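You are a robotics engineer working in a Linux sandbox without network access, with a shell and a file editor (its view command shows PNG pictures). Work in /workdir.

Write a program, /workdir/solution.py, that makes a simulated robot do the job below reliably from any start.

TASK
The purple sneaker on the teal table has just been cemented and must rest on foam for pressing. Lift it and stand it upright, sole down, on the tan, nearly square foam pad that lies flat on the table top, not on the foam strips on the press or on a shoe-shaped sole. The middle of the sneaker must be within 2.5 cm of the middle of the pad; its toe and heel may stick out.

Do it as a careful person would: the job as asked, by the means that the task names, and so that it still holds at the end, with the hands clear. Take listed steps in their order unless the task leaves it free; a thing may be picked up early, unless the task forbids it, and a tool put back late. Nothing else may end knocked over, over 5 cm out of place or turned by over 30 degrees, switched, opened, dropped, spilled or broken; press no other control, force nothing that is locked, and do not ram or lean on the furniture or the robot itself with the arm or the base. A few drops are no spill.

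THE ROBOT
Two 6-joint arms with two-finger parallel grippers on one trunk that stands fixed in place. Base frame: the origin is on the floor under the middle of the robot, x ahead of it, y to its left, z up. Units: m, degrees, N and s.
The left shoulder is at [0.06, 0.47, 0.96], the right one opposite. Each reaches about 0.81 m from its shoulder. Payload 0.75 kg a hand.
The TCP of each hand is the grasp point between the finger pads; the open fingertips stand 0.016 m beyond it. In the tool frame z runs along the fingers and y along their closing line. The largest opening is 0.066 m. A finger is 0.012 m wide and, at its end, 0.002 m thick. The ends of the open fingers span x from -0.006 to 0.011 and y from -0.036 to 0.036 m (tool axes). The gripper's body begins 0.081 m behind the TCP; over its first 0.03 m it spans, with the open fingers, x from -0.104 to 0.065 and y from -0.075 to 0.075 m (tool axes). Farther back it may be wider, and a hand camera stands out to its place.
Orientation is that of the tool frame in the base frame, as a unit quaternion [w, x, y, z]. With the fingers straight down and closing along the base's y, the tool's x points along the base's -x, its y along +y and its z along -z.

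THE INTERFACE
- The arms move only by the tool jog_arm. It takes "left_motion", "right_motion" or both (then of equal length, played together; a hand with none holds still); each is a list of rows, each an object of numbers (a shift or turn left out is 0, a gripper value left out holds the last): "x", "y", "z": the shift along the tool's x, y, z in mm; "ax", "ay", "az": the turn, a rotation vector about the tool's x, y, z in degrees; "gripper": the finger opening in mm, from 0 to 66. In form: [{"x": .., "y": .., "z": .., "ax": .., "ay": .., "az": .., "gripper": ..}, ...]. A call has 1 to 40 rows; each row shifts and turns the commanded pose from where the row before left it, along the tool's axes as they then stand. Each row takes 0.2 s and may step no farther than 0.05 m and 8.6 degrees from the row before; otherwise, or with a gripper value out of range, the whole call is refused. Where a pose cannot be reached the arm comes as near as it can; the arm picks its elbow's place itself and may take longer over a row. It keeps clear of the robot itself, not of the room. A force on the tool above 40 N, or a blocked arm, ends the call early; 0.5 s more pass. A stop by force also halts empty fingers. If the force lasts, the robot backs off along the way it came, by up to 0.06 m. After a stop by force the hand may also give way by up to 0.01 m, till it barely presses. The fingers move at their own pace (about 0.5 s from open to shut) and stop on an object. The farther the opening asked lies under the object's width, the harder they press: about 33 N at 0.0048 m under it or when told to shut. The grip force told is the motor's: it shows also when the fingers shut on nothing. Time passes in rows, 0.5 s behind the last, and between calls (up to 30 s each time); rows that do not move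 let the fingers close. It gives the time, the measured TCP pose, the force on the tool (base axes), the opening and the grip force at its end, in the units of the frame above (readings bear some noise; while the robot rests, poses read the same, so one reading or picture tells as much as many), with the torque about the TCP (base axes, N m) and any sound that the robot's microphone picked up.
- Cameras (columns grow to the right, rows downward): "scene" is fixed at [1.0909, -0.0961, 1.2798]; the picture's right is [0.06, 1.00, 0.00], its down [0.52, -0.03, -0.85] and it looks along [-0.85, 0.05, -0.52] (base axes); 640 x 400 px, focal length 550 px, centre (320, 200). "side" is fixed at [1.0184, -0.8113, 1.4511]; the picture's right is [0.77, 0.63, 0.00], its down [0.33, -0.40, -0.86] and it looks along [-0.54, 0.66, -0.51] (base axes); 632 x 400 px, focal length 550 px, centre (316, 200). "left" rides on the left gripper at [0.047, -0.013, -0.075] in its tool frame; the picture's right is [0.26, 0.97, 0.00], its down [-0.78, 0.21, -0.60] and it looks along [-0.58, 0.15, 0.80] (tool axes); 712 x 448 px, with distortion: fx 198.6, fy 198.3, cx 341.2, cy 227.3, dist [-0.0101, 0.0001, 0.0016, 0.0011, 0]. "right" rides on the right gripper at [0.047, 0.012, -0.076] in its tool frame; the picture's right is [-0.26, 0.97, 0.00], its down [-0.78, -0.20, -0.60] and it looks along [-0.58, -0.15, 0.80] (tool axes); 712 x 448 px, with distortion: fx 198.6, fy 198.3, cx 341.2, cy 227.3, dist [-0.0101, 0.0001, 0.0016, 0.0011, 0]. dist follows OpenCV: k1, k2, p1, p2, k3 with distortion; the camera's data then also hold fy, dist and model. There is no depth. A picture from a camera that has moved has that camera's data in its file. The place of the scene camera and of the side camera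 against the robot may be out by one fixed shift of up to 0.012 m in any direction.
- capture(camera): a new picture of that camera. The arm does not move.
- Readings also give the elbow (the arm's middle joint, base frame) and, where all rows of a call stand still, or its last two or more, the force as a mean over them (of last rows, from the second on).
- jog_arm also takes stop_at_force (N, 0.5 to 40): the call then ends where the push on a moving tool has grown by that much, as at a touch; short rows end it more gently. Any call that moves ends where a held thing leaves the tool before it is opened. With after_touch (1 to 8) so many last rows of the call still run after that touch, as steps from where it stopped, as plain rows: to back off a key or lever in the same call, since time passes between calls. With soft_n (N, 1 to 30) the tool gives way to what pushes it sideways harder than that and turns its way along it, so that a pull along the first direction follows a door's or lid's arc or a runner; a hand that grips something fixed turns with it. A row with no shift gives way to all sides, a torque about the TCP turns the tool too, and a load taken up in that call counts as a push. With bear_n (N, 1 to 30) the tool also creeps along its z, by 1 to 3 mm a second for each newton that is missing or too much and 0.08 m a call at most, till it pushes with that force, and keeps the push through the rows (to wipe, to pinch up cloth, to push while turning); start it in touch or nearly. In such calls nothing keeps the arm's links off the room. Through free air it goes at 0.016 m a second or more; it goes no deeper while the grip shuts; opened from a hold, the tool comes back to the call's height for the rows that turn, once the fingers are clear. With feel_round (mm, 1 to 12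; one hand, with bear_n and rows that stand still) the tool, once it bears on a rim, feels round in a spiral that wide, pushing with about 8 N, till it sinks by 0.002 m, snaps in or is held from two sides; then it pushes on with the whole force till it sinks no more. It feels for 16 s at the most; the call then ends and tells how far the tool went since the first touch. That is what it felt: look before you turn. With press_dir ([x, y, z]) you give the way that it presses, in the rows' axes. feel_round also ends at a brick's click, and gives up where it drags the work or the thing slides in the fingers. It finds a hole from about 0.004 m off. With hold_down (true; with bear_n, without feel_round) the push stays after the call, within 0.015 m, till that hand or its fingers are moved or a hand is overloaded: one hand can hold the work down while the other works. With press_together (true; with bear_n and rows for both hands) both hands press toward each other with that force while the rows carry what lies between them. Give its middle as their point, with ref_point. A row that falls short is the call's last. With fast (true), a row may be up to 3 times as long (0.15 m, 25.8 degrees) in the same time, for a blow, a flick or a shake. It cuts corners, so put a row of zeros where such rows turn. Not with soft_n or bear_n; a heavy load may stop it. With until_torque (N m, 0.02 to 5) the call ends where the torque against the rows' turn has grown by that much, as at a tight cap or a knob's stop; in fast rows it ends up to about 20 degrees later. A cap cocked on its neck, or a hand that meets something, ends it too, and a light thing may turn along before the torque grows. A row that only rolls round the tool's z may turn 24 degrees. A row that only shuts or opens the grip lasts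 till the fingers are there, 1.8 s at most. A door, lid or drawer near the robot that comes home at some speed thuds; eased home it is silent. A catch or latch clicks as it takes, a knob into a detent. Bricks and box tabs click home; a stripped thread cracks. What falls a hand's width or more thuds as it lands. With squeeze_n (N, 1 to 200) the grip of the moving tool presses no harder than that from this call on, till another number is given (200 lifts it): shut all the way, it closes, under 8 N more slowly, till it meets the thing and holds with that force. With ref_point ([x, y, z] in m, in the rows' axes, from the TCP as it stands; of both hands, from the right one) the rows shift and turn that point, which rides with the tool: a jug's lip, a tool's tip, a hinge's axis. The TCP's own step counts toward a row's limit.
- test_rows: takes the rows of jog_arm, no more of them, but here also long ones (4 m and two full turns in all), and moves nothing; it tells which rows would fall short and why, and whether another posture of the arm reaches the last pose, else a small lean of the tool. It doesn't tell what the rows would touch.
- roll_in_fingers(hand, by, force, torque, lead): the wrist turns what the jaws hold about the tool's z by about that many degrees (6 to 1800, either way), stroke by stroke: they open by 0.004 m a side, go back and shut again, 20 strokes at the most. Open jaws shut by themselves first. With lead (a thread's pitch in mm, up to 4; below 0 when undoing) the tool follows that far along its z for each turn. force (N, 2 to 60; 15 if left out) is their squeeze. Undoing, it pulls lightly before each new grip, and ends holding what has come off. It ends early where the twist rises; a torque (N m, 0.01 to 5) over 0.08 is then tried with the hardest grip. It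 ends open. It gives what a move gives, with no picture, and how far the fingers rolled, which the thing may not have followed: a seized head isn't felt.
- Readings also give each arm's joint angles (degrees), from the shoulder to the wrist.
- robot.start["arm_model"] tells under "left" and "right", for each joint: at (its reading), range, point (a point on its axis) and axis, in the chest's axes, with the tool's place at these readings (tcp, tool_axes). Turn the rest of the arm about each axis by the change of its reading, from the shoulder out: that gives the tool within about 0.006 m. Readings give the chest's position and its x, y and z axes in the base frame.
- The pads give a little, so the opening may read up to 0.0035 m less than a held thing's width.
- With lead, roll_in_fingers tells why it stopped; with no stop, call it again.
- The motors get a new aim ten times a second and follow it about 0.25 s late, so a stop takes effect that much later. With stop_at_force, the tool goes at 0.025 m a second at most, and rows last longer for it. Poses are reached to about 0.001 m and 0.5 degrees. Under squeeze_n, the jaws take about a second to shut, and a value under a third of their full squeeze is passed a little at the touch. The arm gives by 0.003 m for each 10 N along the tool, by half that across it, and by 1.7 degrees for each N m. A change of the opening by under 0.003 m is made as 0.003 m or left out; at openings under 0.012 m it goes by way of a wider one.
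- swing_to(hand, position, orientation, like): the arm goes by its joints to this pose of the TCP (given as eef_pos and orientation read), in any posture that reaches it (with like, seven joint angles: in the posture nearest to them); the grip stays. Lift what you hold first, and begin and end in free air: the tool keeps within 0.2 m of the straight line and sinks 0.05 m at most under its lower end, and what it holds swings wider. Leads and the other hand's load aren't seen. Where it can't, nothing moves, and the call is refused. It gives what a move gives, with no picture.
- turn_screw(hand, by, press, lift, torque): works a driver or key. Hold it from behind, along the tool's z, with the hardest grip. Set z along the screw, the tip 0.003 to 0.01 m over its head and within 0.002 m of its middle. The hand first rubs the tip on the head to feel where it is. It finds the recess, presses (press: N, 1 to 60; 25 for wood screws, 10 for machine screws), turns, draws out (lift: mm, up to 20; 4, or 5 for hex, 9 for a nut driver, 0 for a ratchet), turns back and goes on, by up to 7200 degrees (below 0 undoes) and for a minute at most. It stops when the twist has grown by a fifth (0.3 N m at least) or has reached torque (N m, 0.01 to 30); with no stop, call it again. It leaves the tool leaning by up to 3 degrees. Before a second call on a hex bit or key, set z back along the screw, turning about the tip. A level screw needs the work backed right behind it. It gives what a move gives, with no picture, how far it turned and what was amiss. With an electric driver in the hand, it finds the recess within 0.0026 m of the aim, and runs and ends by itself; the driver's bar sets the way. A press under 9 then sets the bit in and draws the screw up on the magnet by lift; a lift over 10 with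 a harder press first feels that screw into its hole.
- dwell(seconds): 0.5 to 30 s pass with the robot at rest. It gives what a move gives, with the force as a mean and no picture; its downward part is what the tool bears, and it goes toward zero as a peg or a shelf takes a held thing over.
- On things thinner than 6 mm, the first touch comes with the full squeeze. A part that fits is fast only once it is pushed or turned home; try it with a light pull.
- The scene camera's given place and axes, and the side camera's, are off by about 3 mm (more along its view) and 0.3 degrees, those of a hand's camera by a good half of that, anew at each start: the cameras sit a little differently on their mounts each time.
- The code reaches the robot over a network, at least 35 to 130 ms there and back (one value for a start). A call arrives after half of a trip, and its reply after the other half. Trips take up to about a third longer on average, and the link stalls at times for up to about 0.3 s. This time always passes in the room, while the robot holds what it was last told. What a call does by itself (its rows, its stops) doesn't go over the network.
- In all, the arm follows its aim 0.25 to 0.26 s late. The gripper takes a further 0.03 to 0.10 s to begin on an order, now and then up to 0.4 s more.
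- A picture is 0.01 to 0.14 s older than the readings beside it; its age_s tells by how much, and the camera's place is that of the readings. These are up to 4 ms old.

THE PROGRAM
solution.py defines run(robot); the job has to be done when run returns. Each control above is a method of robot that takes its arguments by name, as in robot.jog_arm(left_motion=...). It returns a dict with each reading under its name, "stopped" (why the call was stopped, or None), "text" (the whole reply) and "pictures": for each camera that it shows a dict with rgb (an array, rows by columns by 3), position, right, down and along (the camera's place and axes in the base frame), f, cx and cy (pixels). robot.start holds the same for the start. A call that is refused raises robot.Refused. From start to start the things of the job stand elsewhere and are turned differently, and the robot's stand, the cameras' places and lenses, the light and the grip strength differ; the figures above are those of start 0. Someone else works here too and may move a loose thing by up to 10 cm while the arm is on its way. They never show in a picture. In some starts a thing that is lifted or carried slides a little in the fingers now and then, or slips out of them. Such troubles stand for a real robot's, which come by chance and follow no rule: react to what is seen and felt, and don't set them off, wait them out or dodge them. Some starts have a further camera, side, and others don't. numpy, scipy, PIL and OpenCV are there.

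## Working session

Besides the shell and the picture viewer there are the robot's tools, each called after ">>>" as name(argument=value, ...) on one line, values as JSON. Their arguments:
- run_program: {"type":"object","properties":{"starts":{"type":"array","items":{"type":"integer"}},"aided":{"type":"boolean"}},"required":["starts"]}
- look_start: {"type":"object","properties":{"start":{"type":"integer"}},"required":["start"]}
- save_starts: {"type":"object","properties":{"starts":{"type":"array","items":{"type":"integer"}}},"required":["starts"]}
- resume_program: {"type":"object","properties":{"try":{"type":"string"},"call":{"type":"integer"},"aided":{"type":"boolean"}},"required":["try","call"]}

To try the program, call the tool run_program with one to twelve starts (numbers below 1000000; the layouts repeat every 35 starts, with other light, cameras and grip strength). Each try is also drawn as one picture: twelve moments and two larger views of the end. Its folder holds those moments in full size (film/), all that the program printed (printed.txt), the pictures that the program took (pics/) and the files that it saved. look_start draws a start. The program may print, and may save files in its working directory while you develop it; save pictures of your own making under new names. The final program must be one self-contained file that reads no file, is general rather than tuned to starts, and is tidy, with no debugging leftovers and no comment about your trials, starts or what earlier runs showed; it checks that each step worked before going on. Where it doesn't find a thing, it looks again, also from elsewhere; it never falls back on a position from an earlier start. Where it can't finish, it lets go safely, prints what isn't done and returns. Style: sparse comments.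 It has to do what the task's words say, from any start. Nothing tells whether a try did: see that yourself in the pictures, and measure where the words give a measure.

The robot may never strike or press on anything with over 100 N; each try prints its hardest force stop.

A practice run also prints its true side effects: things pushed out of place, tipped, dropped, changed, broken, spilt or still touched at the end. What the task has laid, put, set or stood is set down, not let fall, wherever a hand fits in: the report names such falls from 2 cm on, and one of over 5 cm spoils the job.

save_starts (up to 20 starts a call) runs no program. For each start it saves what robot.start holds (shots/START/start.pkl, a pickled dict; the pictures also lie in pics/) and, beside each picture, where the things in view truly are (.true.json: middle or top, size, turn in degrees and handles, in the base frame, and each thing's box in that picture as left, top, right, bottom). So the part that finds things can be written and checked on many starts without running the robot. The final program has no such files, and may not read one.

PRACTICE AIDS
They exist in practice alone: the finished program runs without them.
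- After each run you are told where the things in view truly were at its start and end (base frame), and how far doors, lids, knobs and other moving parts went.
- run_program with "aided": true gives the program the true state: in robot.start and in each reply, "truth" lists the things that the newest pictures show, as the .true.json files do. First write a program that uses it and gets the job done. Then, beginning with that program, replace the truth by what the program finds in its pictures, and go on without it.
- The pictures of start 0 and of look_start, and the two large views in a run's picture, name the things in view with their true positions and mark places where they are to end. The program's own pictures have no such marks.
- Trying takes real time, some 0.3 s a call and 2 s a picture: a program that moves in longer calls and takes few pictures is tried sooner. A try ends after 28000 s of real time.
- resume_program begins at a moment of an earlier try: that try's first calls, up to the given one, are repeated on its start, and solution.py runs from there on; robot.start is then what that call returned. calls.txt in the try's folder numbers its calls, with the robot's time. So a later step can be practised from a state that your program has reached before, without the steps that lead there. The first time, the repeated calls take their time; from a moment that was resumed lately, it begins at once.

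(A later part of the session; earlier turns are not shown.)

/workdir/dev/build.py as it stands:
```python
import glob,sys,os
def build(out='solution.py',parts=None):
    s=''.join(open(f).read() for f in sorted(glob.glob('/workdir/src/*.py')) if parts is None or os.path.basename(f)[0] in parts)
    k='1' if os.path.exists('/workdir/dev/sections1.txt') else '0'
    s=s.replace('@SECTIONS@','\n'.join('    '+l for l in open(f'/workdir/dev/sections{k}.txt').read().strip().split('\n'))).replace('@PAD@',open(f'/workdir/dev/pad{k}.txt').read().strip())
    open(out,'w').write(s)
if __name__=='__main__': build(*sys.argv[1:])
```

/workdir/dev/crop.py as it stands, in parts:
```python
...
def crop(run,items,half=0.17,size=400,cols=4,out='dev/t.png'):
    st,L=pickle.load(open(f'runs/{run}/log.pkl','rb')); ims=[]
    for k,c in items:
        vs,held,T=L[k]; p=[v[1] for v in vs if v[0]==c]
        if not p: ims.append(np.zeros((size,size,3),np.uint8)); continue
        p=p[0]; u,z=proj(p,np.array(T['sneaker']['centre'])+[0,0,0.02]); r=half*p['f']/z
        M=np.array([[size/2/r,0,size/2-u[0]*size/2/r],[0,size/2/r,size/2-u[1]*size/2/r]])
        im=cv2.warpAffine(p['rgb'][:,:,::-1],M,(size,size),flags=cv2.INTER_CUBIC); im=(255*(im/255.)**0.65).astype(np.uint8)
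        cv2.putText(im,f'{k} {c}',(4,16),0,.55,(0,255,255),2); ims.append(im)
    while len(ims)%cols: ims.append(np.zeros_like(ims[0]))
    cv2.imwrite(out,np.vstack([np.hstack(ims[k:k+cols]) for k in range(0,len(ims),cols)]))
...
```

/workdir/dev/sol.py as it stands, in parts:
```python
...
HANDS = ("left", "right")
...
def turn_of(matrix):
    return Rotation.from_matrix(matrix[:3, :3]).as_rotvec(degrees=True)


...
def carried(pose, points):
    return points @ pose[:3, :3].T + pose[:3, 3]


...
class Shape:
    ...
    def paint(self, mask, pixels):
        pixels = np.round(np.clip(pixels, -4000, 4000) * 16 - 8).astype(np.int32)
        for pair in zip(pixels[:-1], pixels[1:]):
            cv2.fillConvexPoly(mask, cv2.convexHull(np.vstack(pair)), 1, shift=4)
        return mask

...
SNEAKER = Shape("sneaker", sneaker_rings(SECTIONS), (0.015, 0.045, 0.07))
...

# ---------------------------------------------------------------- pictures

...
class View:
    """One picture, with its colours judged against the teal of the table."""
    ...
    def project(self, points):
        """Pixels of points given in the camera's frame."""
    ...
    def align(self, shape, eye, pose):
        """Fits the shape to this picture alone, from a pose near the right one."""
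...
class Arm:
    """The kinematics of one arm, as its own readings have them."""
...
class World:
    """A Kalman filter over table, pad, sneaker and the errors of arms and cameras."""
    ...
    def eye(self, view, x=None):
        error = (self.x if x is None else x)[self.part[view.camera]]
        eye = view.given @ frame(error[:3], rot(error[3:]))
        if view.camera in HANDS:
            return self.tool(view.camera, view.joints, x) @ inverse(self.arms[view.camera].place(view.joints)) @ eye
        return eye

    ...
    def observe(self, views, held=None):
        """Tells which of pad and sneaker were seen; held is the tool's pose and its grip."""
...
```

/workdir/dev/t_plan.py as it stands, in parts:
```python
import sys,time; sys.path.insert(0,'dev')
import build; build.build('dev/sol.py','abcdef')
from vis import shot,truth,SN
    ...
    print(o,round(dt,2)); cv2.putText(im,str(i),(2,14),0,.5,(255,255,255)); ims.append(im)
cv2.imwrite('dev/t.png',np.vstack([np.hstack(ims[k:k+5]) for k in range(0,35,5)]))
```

```bash
cd /workdir && echo == 44; grep -v -E "^  t|slide to|swing to" runs/014_start44/debug.txt | cut -c1-240 | sed -n 9,60p; echo == 38; grep -n -B4 -A3 -E "^LOOK.{0,18}False" runs/014_start38/debug.txt | cut -c1-240; echo == 46;  grep -n -B4 -A3 -E "^LOOK.{0,18}False" runs/014_start46/debug.txt | cut -c1-240
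```

```text
== 44
     fuse sneaker True {'scene': 0.89, 'left': 0.74, 'side': 0.84} u 1 [3.9 9.8 8.1] 
LOOK [True, True] | pad [262.   84.1 707.9] yaw -68.0 tilt 0.5 ERR [-0.1 -3.  -2.1] -0.0 truetilt 0 | sneaker [ 323.4 -250.   707.7] yaw 89.8 tilt 0.4 ERR [-1.8 -5.2 -2.3] -0.2 truetilt 0
     fuse pad True {'scene': 0.63, 'left': 0.9, 'side': 0.72} u 1 [3.  3.5 7. ] 
     fuse sneaker True {'scene': 0.57, 'left': 0.45, 'side': 0.55} u 10 [20.4 19.7] 
     fuse sneaker True {'scene': 0.62, 'left': 0.54, 'side': 0.6} u 10 [19.7 20.5] 
LOOK held [True, True] | pad [263.   83.6 708.8] yaw -68.1 tilt 0.6 ERR [ 1.  -3.4 -1.2] -0.1 truetilt 0 | sneaker [ 317.8 -255.   688.4] yaw 92.7 tilt 5.2 ERR [ -7.2 -18.6 -24.8] 2.7 truetilt 4
HELD 3 right grip [-35.  -33.   70.7] toe down 5.1 roll 1.3 sag 9 low -27 w 0.0042 32.8 TRUE tilt 4 rise 3
     fuse pad True {'scene': 0.66, 'left': 0.84, 'side': 0.72} u 2 [3.  4.3 7.6] 
     fuse sneaker True {'scene': 0.62, 'left': 0.64, 'side': 0.64} u 49 [14.4 91.   7.1] 
     fuse sneaker True {'scene': 0.56, 'left': 0.58, 'side': 0.65} u 41 [12.9 89.   6.2] 
LOOK held [True, True] | pad [264.3  83.8 710.5] yaw -68.1 tilt 0.7 ERR [ 2.2 -3.3  0.5] -0.1 truetilt 0 | sneaker [ 325.9 -245.6  775.6] yaw 91.7 tilt 3.0 ERR [ -2.6 -10.6  -3.5] -0.3 truetilt 5
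HELD 4 right grip [-38.  -33.   48.9] toe down 2.4 roll -1.7 sag 3 low 65 w 0.0038 32.8 TRUE tilt 5 rise 69
PLAN right wall -0.033 turned False lean 11 -> [264.3  83.8] yaw 92 final True
     fuse pad True {'scene': 0.46, 'left': 0.67, 'side': 0.65} u 2 [1.5 5.  6.2] 
     fuse sneaker True {'scene': 0.6, 'left': 0.56, 'side': 0.68} u 30 [12.9 94.6  9.8] 
     fuse sneaker True {'scene': 0.59, 'left': 0.54, 'side': 0.69} u 27 [12.  94.3  9.9] 
LOOK held [True, True] | pad [264.7  84.2 711.6] yaw -68.3 tilt 0.7 ERR [ 2.7 -2.9  1.6] -0.3 truetilt 0 | sneaker [ 308.4 -138.3  756. ] yaw 92.2 tilt 4.5 ERR [-0.6 -5.   0.8] 0.2 truetilt 5
HELD 5 right grip [-43.5 -33.   44.1] toe down 2.9 roll -3.4 sag 3 low 45 w 0.0038 32.6 TRUE tilt 5 rise 45
     fuse pad True {'scene': 0.42, 'left': 0.54, 'side': 0.56} u 1 [1.3 2.3 4.1] 
     fuse sneaker True {'scene': 0.57, 'left': 0.57, 'side': 0.56} u 30 [ 9.  86.6  9.6] 
     fuse sneaker True {'scene': 0.57, 'left': 0.58, 'side': 0.56} u 30 [ 9.  86.8  9.6] 
LOOK held [True, True] | pad [265.3  84.3 712.2] yaw -68.4 tilt 0.7 ERR [ 3.2 -2.8  2.2] -0.4 truetilt 0 | sneaker [296.4 -95.4 750.7] yaw 91.9 tilt 3.1 ERR [ 1.3 -4.9  0.7] -0.1 truetilt 5
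HELD 6 right grip [-43.1 -33.   45.7] toe down 2.9 roll -1.1 sag 3 low 38 w 0.0038 33.2 TRUE tilt 5 rise 40
     fuse pad True {'scene': 0.4, 'left': 0.56, 'side': 0.56} u 0 [1.1 2.  3.7] 
     fuse sneaker True {'scene': 0.61, 'left': 0.59, 'side': 0.6} u 1 [5.7 4.3] 
     fuse sneaker True {'scene': 0.62, 'left': 0.6, 'side': 0.62} u 1 [5.5 3.7] 
LOOK held [True, True] | pad [265.7  84.2 712.5] yaw -68.5 tilt 0.8 ERR [ 3.7 -2.9  2.5] -0.5 truetilt 0 | sneaker [285.  -45.5 749.5] yaw 93.9 tilt 4.6 ERR [-0.2 -2.6 -1.6] 1.9 truetilt 4
HELD 7 right grip [-46.2 -33.   49.1] toe down 4.4 roll 1.3 sag 8 low 32 w 0.0038 33.2 TRUE tilt 4 rise 41
     fuse pad True {'scene': 0.52, 'left': 0.5, 'side': 0.56} u 0 [1.8 1.8 3.5] 
     fuse sneaker True {'scene': 0.59, 'left': 0.58, 'side': 0.6} u 31 [ 8.1 85.5  8.2] 
     fuse sneaker True {'scene': 0.59, 'left': 0.53, 'side': 0.6} u 28 [ 8.  82.2  8.1] 
LOOK held [True, True] | pad [265.8  84.1 712.6] yaw -68.5 tilt 0.8 ERR [ 3.7 -2.9  2.6] -0.5 truetilt 0 | sneaker [282.1   4.1 756.8] yaw 89.8 tilt 3.7 ERR [ 2.4 -4.8  1.7] -0.2 truetilt 4
HELD 8 right grip [-43.1 -33.   44.8] toe down 3.6 roll -0.9 sag 4 low 42 w 0.0038 32.7 TRUE tilt 4 rise 45
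     fuse pad True {'scene': 0.5, 'left': 0.53, 'side': 0.49} u 1 [1.7 2.  3.2] 
     fuse sneaker True {'scene': 0.54, 'left': 0.41, 'side': 0.54} u 35 [ 7.1 84.5 10.9] 
     fuse sneaker True {'scene': 0.55, 'left': 0.42, 'side': 0.55} u 32 [ 7.  82.6 11.6] 
LOOK held [True, True] | pad [265.9  83.8 712.7] yaw -68.5 tilt 0.8 ERR [ 3.9 -3.2  2.7] -0.5 truetilt 0 | sneaker [274.6  54.2 749.3] yaw 92.0 tilt 5.7 ERR [ 3.8 -3.7 -2. ] 0.0 truetilt 4
HELD 9 right grip [-43.7 -33.   46.6] toe down 3.7 roll -4.3 sag 5 low 36 w 0.0038 33.2 TRUE tilt 4 rise 41
     fuse pad True {'scene': 0.47, 'left': 0.45, 'side': 0.49} u 0 [2.  1.9 3.1] 
     fuse sneaker True {'scene': 0.55, 'left': 0.4, 'side': 0.55} u 36 [ 6.7 80.3  7.4] 
     fuse sneaker True {'scene': 0.54, 'left': 0.42, 'side': 0.55} u 34 [ 6.7 78.6  7.4] 
LOOK held [True, True] | pad [266.   83.7 712.8] yaw -68.4 tilt 0.8 ERR [ 3.9 -3.4  2.8] -0.4 truetilt 0 | sneaker [267.5  82.8 751.5] yaw 91.9 tilt 2.7 ERR [ 4.  -3.9 -1.6] -0.1 truetilt 4
HELD 10 right grip [-42.7 -33.   49.8] toe down 2.6 roll 0.6 sag 4 low 37 w 0.0038 33.0 TRUE tilt 4 rise 43
SET DOWN grip [-42.7 -33.   49.8]
     fuse pad True {'scene': 0.44, 'left': 0.48, 'side': 0.44} u 0 [2.3 2.2 2.7] 
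     fuse sneaker True {'scene': 0.62, 'left': 0.4, 'side': 0.6} u 29 [10.9 68.5  7. ] 
     fuse sneaker True {'scene': 0.63, 'left': 0.38, 'side': 0.62} u 25 [12.5 78.4  8.2] 
LOOK held [True, True] | pad [266.2  83.8 712.7] yaw -68.4 tilt 0.8 ERR [ 4.2 -3.3  4.7] -0.4 truetilt 1 | sneaker [269.9  80.2 725.1] yaw 92.0 tilt 2.9 ERR [ 4.1 -4.1  0. ] -0.0 truetilt 4
HELD 11 right grip [-42.7 -33.   46.2] toe down 2.0 roll -2.1 sag 2 low 13 w 0.0038 32.9 TRUE tilt 4 rise 15
     fuse pad True {'scene': 0.33, 'right': 0.52, 'left': 0.46, 'side': 0.42} u 1 [0.7 1.9 2.1 3.7] 
     fuse sneaker True {'scene': 0.64, 'right': 0.73, 'left': 0.68, 'side': 0.59} u 11 [ 4.2  8.4 11.1  7.8] RESET
LOOK [True, True] | pad [265.3  84.4 713.4] yaw -68.4 tilt 0.8 ERR [ 4.3 -3.7  3.4] -0.4 truetilt 0 | sneaker [265.1  85.2 724.8] yaw 91.7 tilt 1.1 ERR [ 2.9 -2.8  2.8] -0.3 truetilt 0
== 38
135-     slide to [312. -53. 802.] err [ 0.8 -0.   0.4] 0.5deg
136-     fuse pad True {'scene': 0.81, 'left': 0.75, 'side': 0.85} u 0 [1.6 1.6 1.5] 
137-     fuse sneaker False {'left': 0.42, 'side': 0.46} u 32 [116.7  11. ] 
138-     fuse sneaker False {'left': 0.42, 'side': 0.46} u 32 [116.7  11. ] 
139:LOOK held [True, False] | pad [320.3 305.6 712.2] yaw 151.0 tilt 0.6 ERR [-4.7  6.7  2.1] -0.0 truetilt 0 | sneaker [278.  -18.8 755.5] yaw 92.7 tilt 0.6 ERR [0.1 5.6 4.5] -0.3 truetilt 5
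140-HELD 14 right grip [-36.2 -33.   47.1] toe down 0.6 roll 0.1 sag -0 low 45 w 0.0044 30.8 TRUE tilt 5 rise 41
141-  t114.3 left rows 8   F [-11.8, 3.0, -8.9] w 0.066 f 0.0  
142-     swing to [ 374.  280. 1088.] err [-1.6 -1.2 -0.8] 0.7deg
--
152-     slide to [354.   7. 810.] err [-0.9 -1.4  2.5] 0.5deg
153-     fuse pad True {'scene': 0.65, 'left': 0.81, 'side': 0.84} u 0 [1.3 2.1 1.4] 
154-     fuse sneaker False {'left': 0.6, 'side': 0.47} u 34 [117.4  10. ] 
155-     fuse sneaker False {'left': 0.6, 'side': 0.47} u 34 [117.4  10. ] 
156:LOOK held [True, False] | pad [320.6 305.6 712.5] yaw 151.0 tilt 0.6 ERR [-4.4  6.6  2.5] 0.0 truetilt 0 | sneaker [319.2  38.1 758.5] yaw 92.0 tilt 1.2 ERR [ 1.   3.  -0.5] -1.0 truetilt 4
157-HELD 16 right grip [-32.4 -33.   54.1] toe down -1.2 roll -0.3 sag 2 low 44 w 0.0041 31.2 TRUE tilt 4 rise 49
158-  t122.8 left rows 8   F [-11.6, 1.4, -8.9] w 0.066 f 0.0  
159-     swing to [ 389.  341. 1094.] err [ 1.9  0.5 -3.2] 0.8deg
160-     fuse pad True {'scene': 0.89, 'left': 0.93, 'side': 0.85} u 0 [1.5 2.6 1.5] 
161-     fuse sneaker False {'left': 0.34, 'side': 0.46} u 36 [134.2  11.4] 
162-     fuse sneaker False {'left': 0.34, 'side': 0.46} u 36 [134.2  11.4] 
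163:LOOK held [True, False] | pad [320.7 305.6 712.8] yaw 151.0 tilt 0.6 ERR [-4.4  6.6  2.8] -0.0 truetilt 0 | sneaker [319.1  38.  758. ] yaw 92.0 tilt 1.2 ERR [ 1.  4. -1.] -1.0 truetilt 4
164-HELD 17 right grip [-32.4 -33.   54.1] toe down -1.1 roll -0.2 sag 2 low 44 w 0.0044 31.3 TRUE tilt 4 rise 49
165-  t126.3 left rows 9   F [10.2, -1.9, 5.2] w 0.066 f 0.0  
166-     swing to [ 291.  402. 1090.] err [-4.6 -0.8  2.3] 0.8deg
== 46
144-     fuse pad False {'scene': 0.37} u 0 [] 
145-     fuse pad False {'scene': 0.39} u 0 [] RESET
146-     fuse sneaker True {'scene': 0.49, 'right': 0.41, 'side': 0.37} u 15 [18.1  9.2 24.3] 
147-     fuse sneaker True {'scene': 0.51, 'right': 0.42, 'side': 0.41} u 9 [21.3  8.2 28.7] 
148:LOOK held [False, True] | pad [273.8 190.5 709.3] yaw 111.1 tilt 0.7 ERR [-6.3  6.6 -0.7] 0.1 truetilt 0 | sneaker [297.6 159.7 747.7] yaw 65.3 tilt 5.3 ERR [-5.8  7.2  0.5] -0.7 truetilt 1
149-HELD 16 left grip [-47.8 -33.   57.4] toe down 1.6 roll 5.1 sag 1 low 34 w 0.0038 33.1 TRUE tilt 1 rise 37
150-  t106.2 right rows 8   F [-13.6, -5.0, -9.1] w 0.0661 f 0.0  
151-     swing to [ 371. -235. 1090.] err [-0.1  0.1 -1.4] 0.2deg
```

```bash
cd /workdir && export OMP_NUM_THREADS=1 OPENBLAS_NUM_THREADS=1 && cat > dev/replay.py <<'E'
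import sys,pickle; sys.path.insert(0,'dev')
import build; build.build('dev/sol.py','abcdef')
from sol import *
np.set_printoptions(precision=1,suppress=True,linewidth=220)
def replay(run,upto=None,each=None):
    st,L=pickle.load(open(f'runs/{run}/log.pkl','rb'))
    arms={h:Arm(st,h) for h in HANDS}; W=World(arms,st['pictures'])
    for k,(vs,held,T) in enumerate(L[:upto]):
        views=[View(*v) for v in vs]
        seen=W.observe(views,held)
        if each: each(k,W,views,held,T,seen)
    return W
def tile(W,v,pose,sighting=None,size=500,half=0.17,text=''):
    to=inverse(W.eye(v)); c=carried(to@pose,np.array([0,0,.05])); u=v.project(c); r=half*v.picture['f']/c[2]; s=size/2/r
    M=np.array([[s,0,size/2-(u[0]-.5)*s],[0,s,size/2-(u[1]-.5)*s]])
    im=cv2.warpAffine(v.picture['rgb'][:,:,::-1],M,(size,size),flags=cv2.INTER_CUBIC); im=(255*(im/255.)**0.65).astype(np.uint8)
    m=SNEAKER.paint(np.zeros((size,size),np.uint8),(v.project(carried(to@pose,SNEAKER.rings))-u)*s+size/2)
    cv2.drawContours(im,cv2.findContours(m,cv2.RETR_EXTERNAL,cv2.CHAIN_APPROX_NONE)[0],-1,(0,0,255),1)
    if sighting:
        for p in sighting.pixels: cv2.circle(im,tuple(np.round((p-u)*s+size/2).astype(int)),2,(0,255,255),-1)
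    cv2.putText(im,text,(4,16),0,.55,(0,255,0),2); return im
if __name__=='__main__':
    ims=[]
    for a in sys.argv[1:]:
        run,ks=a.split(':'); ks=[int(k) for k in ks.split(',')]
        def each(k,W,views,held,T,seen):
            if k not in ks: return
            pose=W.pose(SNEAKER)
            for v in views[:3]:
                s=v.align(SNEAKER,W.eye(v),pose)
                if s: d=inverse(pose)@s.pose; print(run,k,v.camera,'q %.2f'%s.quality,'own fit vs fused',d[:3,3]*1000,turn_of(d))
                ims.append(tile(W,v,pose,s,text=f'{run} {k} {v.camera}'))
            while len(ims)%3: ims.append(0*ims[0])
        replay(run,max(ks)+1,each)
    cv2.imwrite('dev/t.png',np.vstack([np.hstack(ims[k:k+3]) for k in range(0,len(ims),3)]))
E
python3 dev/replay.py 014_start44:3,5 014_start38:16
```

```text
014_start44 3 scene q 0.64 own fit vs fused [ -8.1  26.1 -22.9] [1.4 4.4 3.5]
014_start44 3 left q 0.56 own fit vs fused [-60.9 -14.3 -28.2] [ 0.4 -0.5 -2.6]
014_start44 3 side q 0.60 own fit vs fused [ -8.7  28.5 -16.4] [0.3 1.3 1.2]
014_start44 5 scene q 0.59 own fit vs fused [ 0.1  3.  -1.7] [1.3 1.9 1.3]
014_start44 5 left q 0.54 own fit vs fused [-23.2  -6.  -33.2] [2.8 5.5 0.1]
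014_start44 5 side q 0.69 own fit vs fused [ 3.6 -1.9  2.5] [1.6 1.3 0.9]
014_start38 16 left q 0.60 own fit vs fused [-29.7  -9.2 -32. ] [1.7 7.5 1.9]
014_start38 16 side q 0.47 own fit vs fused [ 2.3  4.  -0.8] [1.5 0.2 1.1]
```

View /workdir/dev/t.png

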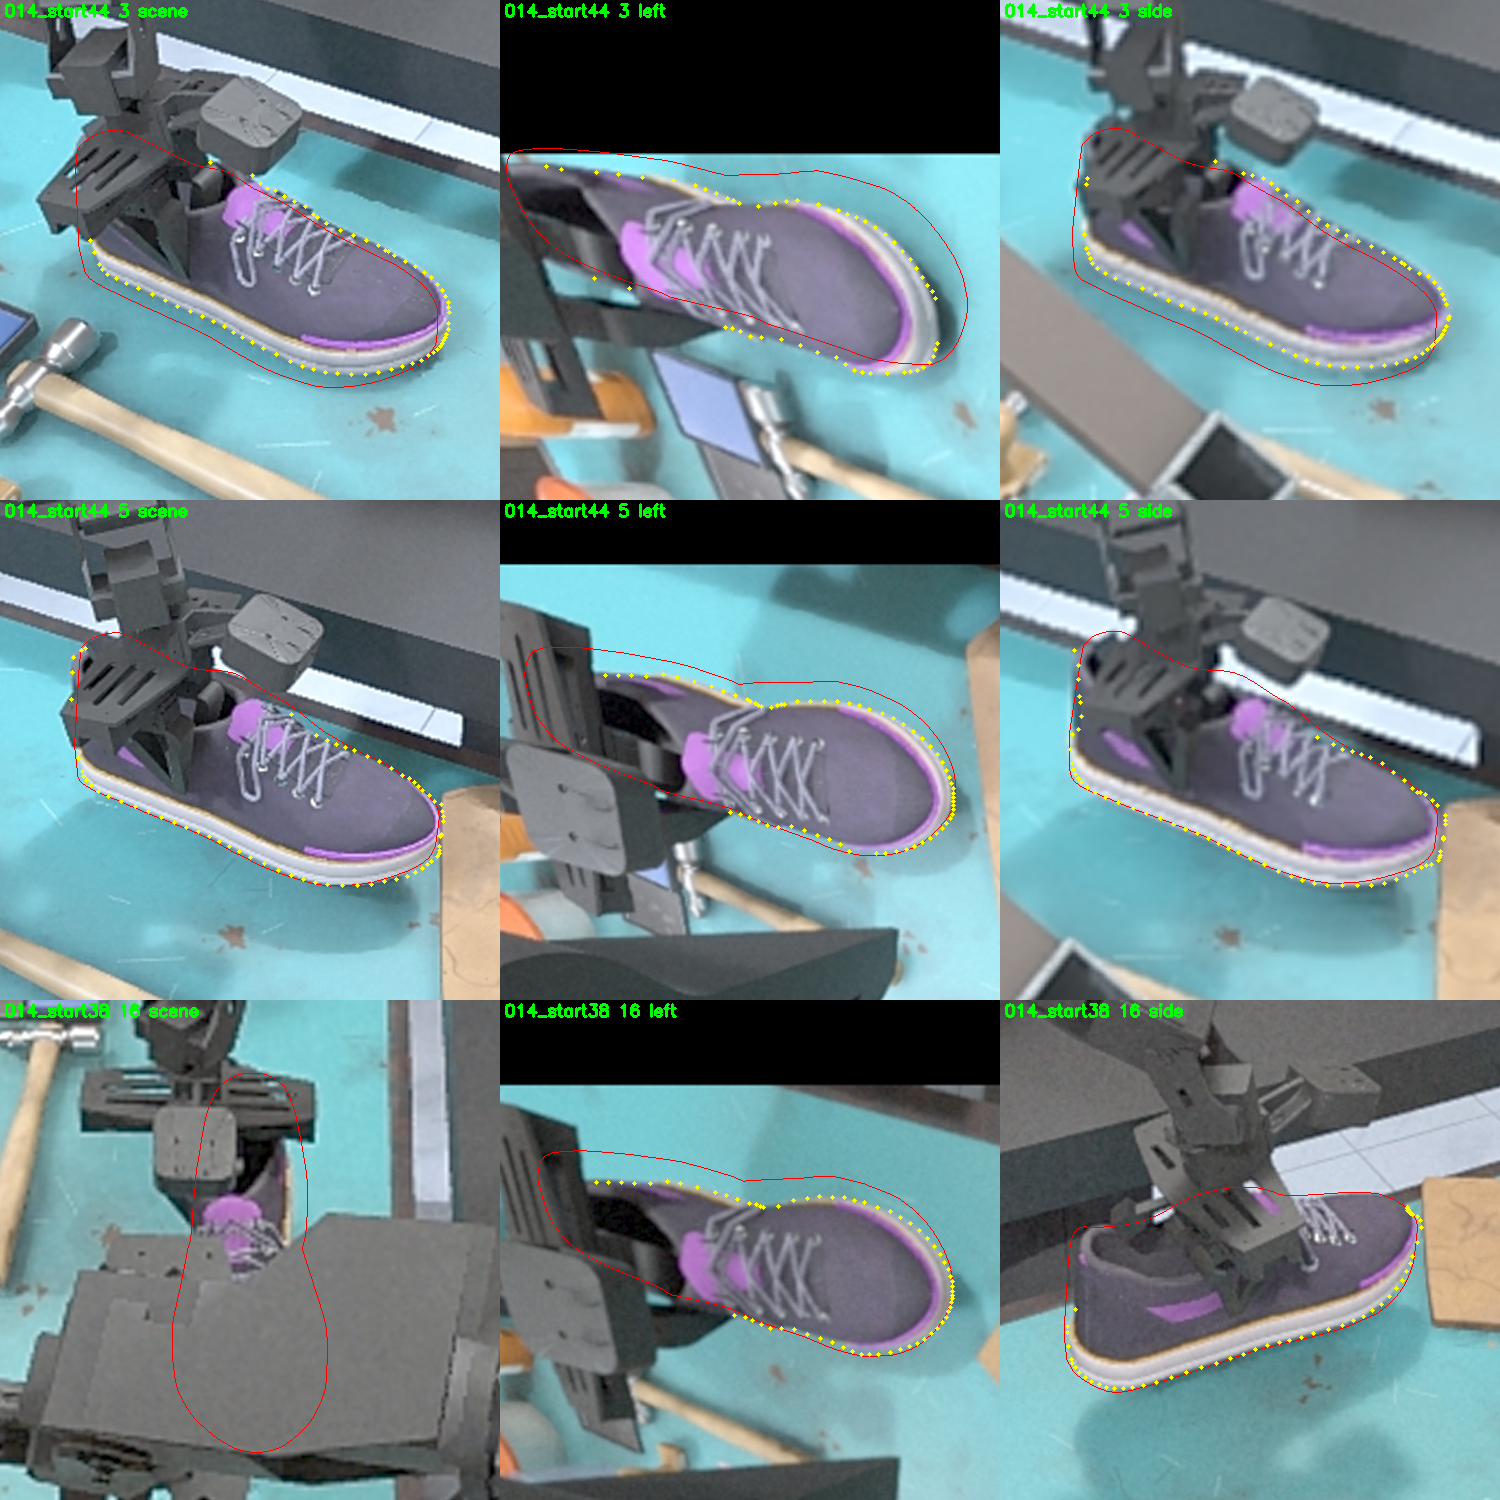

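```bash
cd /workdir && export OMP_NUM_THREADS=1 OPENBLAS_NUM_THREADS=1 && python3 dev/replay.py 014_start44:1,7 014_start51:5 && python3 - <<'E'
import pickle
st,L=pickle.load(open('runs/014_start44/log.pkl','rb'))
for k in (1,2,3,4,5):
    print(k,[(c,{a:b for a,b in p.items() if a!='rgb'},j) for c,p,j in L[k][0] if c=='left'],L[k][2]['sneaker'])
E
```

```text
014_start44 1 scene q 1.00 own fit vs fused [-0.9  1.5 -1.4] [0.6 1.1 0.9]
014_start44 1 left q 0.88 own fit vs fused [-14.2  -0.8  -6.8] [ 0.3  1.3 -0.2]
014_start44 7 scene q 0.60 own fit vs fused [ 0.4 -1.   3.5] [-0.6 -0.8 -0.8]
014_start44 7 left q 0.60 own fit vs fused [-26.8  -9.9 -33.5] [-0.5  4.2 -1.5]
014_start44 7 side q 0.63 own fit vs fused [ 0.9  2.  -1.3] [ 1.2 -0.1 -0.1]
014_start51 5 scene q 0.42 own fit vs fused [ -4.7  18.4 -14.1] [4.2 3.6 2.1]
014_start51 5 left q 0.47 own fit vs fused [-47.4  -7.4 -27. ] [-0.3  5.1 -1.2]
014_start51 5 side q 0.56 own fit vs fused [ 11.7  -5.6 -18.6] [ 1.  -1.6  2.6]
1 [('left', {'position': array([0.269 , 0.4032, 1.0914]), 'right': array([-0.2494,  0.9179, -0.3086]), 'down': array([0.7814, 0.379 , 0.4959]), 'along': array([ 0.5721, -0.1175, -0.8118]), 'f': 198.6, 'cx': 341.2, 'cy': 227.3, 'fy': 198.3, 'dist': array([-0.0101,  0.0001,  0.0016,  0.0011,  0.    ]), 'model': 'radial', 'age_s': 0.03}, array([  3.6, -18.1, 119.2,  19.1,  78.7,  -0.7]))] {'name': 'freshly cemented purple sneaker', 'centre': [0.325, -0.245, 0.759], 'size': [0.269, 0.101, 0.098], 'yaw': 90.0, 'tilt': 0, 'foot_top_z': [0.71, 0.808]}
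2 [('left', {'position': array([0.269 , 0.4032, 1.0914]), 'right': array([-0.2494,  0.9179, -0.3085]), 'down': array([0.7814, 0.379 , 0.4958]), 'along': array([ 0.5721, -0.1175, -0.8118]), 'f': 198.6, 'cx': 341.2, 'cy': 227.3, 'fy': 198.3, 'dist': array([-0.0101,  0.0001,  0.0016,  0.0011,  0.    ]), 'model': 'radial', 'age_s': 0.035}, array([  3.6, -18.1, 119.2,  19.1,  78.7,  -0.7]))] {'name': 'freshly cemented purple sneaker', 'centre': [0.325, -0.245, 0.759], 'size': [0.269, 0.101, 0.098], 'yaw': 90.0, 'tilt': 0, 'foot_top_z': [0.71, 0.808]}
3 [('left', {'position': array([0.269 , 0.4032, 1.0914]), 'right': array([-0.2495,  0.9179, -0.3086]), 'down': array([0.7814, 0.379 , 0.4958]), 'along': array([ 0.572 , -0.1175, -0.8118]), 'f': 198.6, 'cx': 341.2, 'cy': 227.3, 'fy': 198.3, 'dist': array([-0.0101,  0.0001,  0.0016,  0.0011,  0.    ]), 'model': 'radial', 'age_s': 0.02}, array([  3.6, -18.1, 119.2,  19.1,  78.8,  -0.7]))] {'name': 'freshly cemented purple sneaker', 'centre': [0.326, -0.232, 0.762], 'size': [0.269, 0.101, 0.098], 'yaw': 90.0, 'tilt': 4, 'foot_top_z': [0.71, 0.815]}
4 [('left', {'position': array([0.2826, 0.0676, 1.0803]), 'right': array([-0.2537,  0.9204, -0.2972]), 'down': array([0.7759, 0.3772, 0.5058]), 'along': array([ 0.5776, -0.1024, -0.8099]), 'f': 198.6, 'cx': 341.2, 'cy': 227.3, 'fy': 198.3, 'dist': array([-0.0101,  0.0001,  0.0016,  0.0011,  0.    ]), 'model': 'radial', 'age_s': 0.025}, array([52.6, 17.4, 79. , 11.5, 69.7, 49.7]))] {'name': 'freshly cemented purple sneaker', 'centre': [0.327, -0.233, 0.828], 'size': [0.269, 0.101, 0.098], 'yaw': 92.0, 'tilt': 5, 'foot_top_z': [0.771, 0.884]}
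5 [('left', {'position': array([0.2516, 0.1824, 1.0902]), 'right': array([-0.2507,  0.916 , -0.3131]), 'down': array([0.7797, 0.3827, 0.4954]), 'along': array([ 0.5737, -0.1199, -0.8102]), 'f': 198.6, 'cx': 341.2, 'cy': 227.3, 'fy': 198.3, 'dist': array([-0.0101,  0.0001,  0.0016,  0.0011,  0.    ]), 'model': 'radial', 'age_s': 0.021}, array([ 44.6,  -3.3, 104.6,  14.9,  66.1,  39.6]))] {'name': 'freshly cemented purple sneaker', 'centre': [0.306, -0.131, 0.804], 'size': [0.269, 0.101, 0.098], 'yaw': 92.0, 'tilt': 5, 'foot_top_z': [0.746, 0.862]}
```

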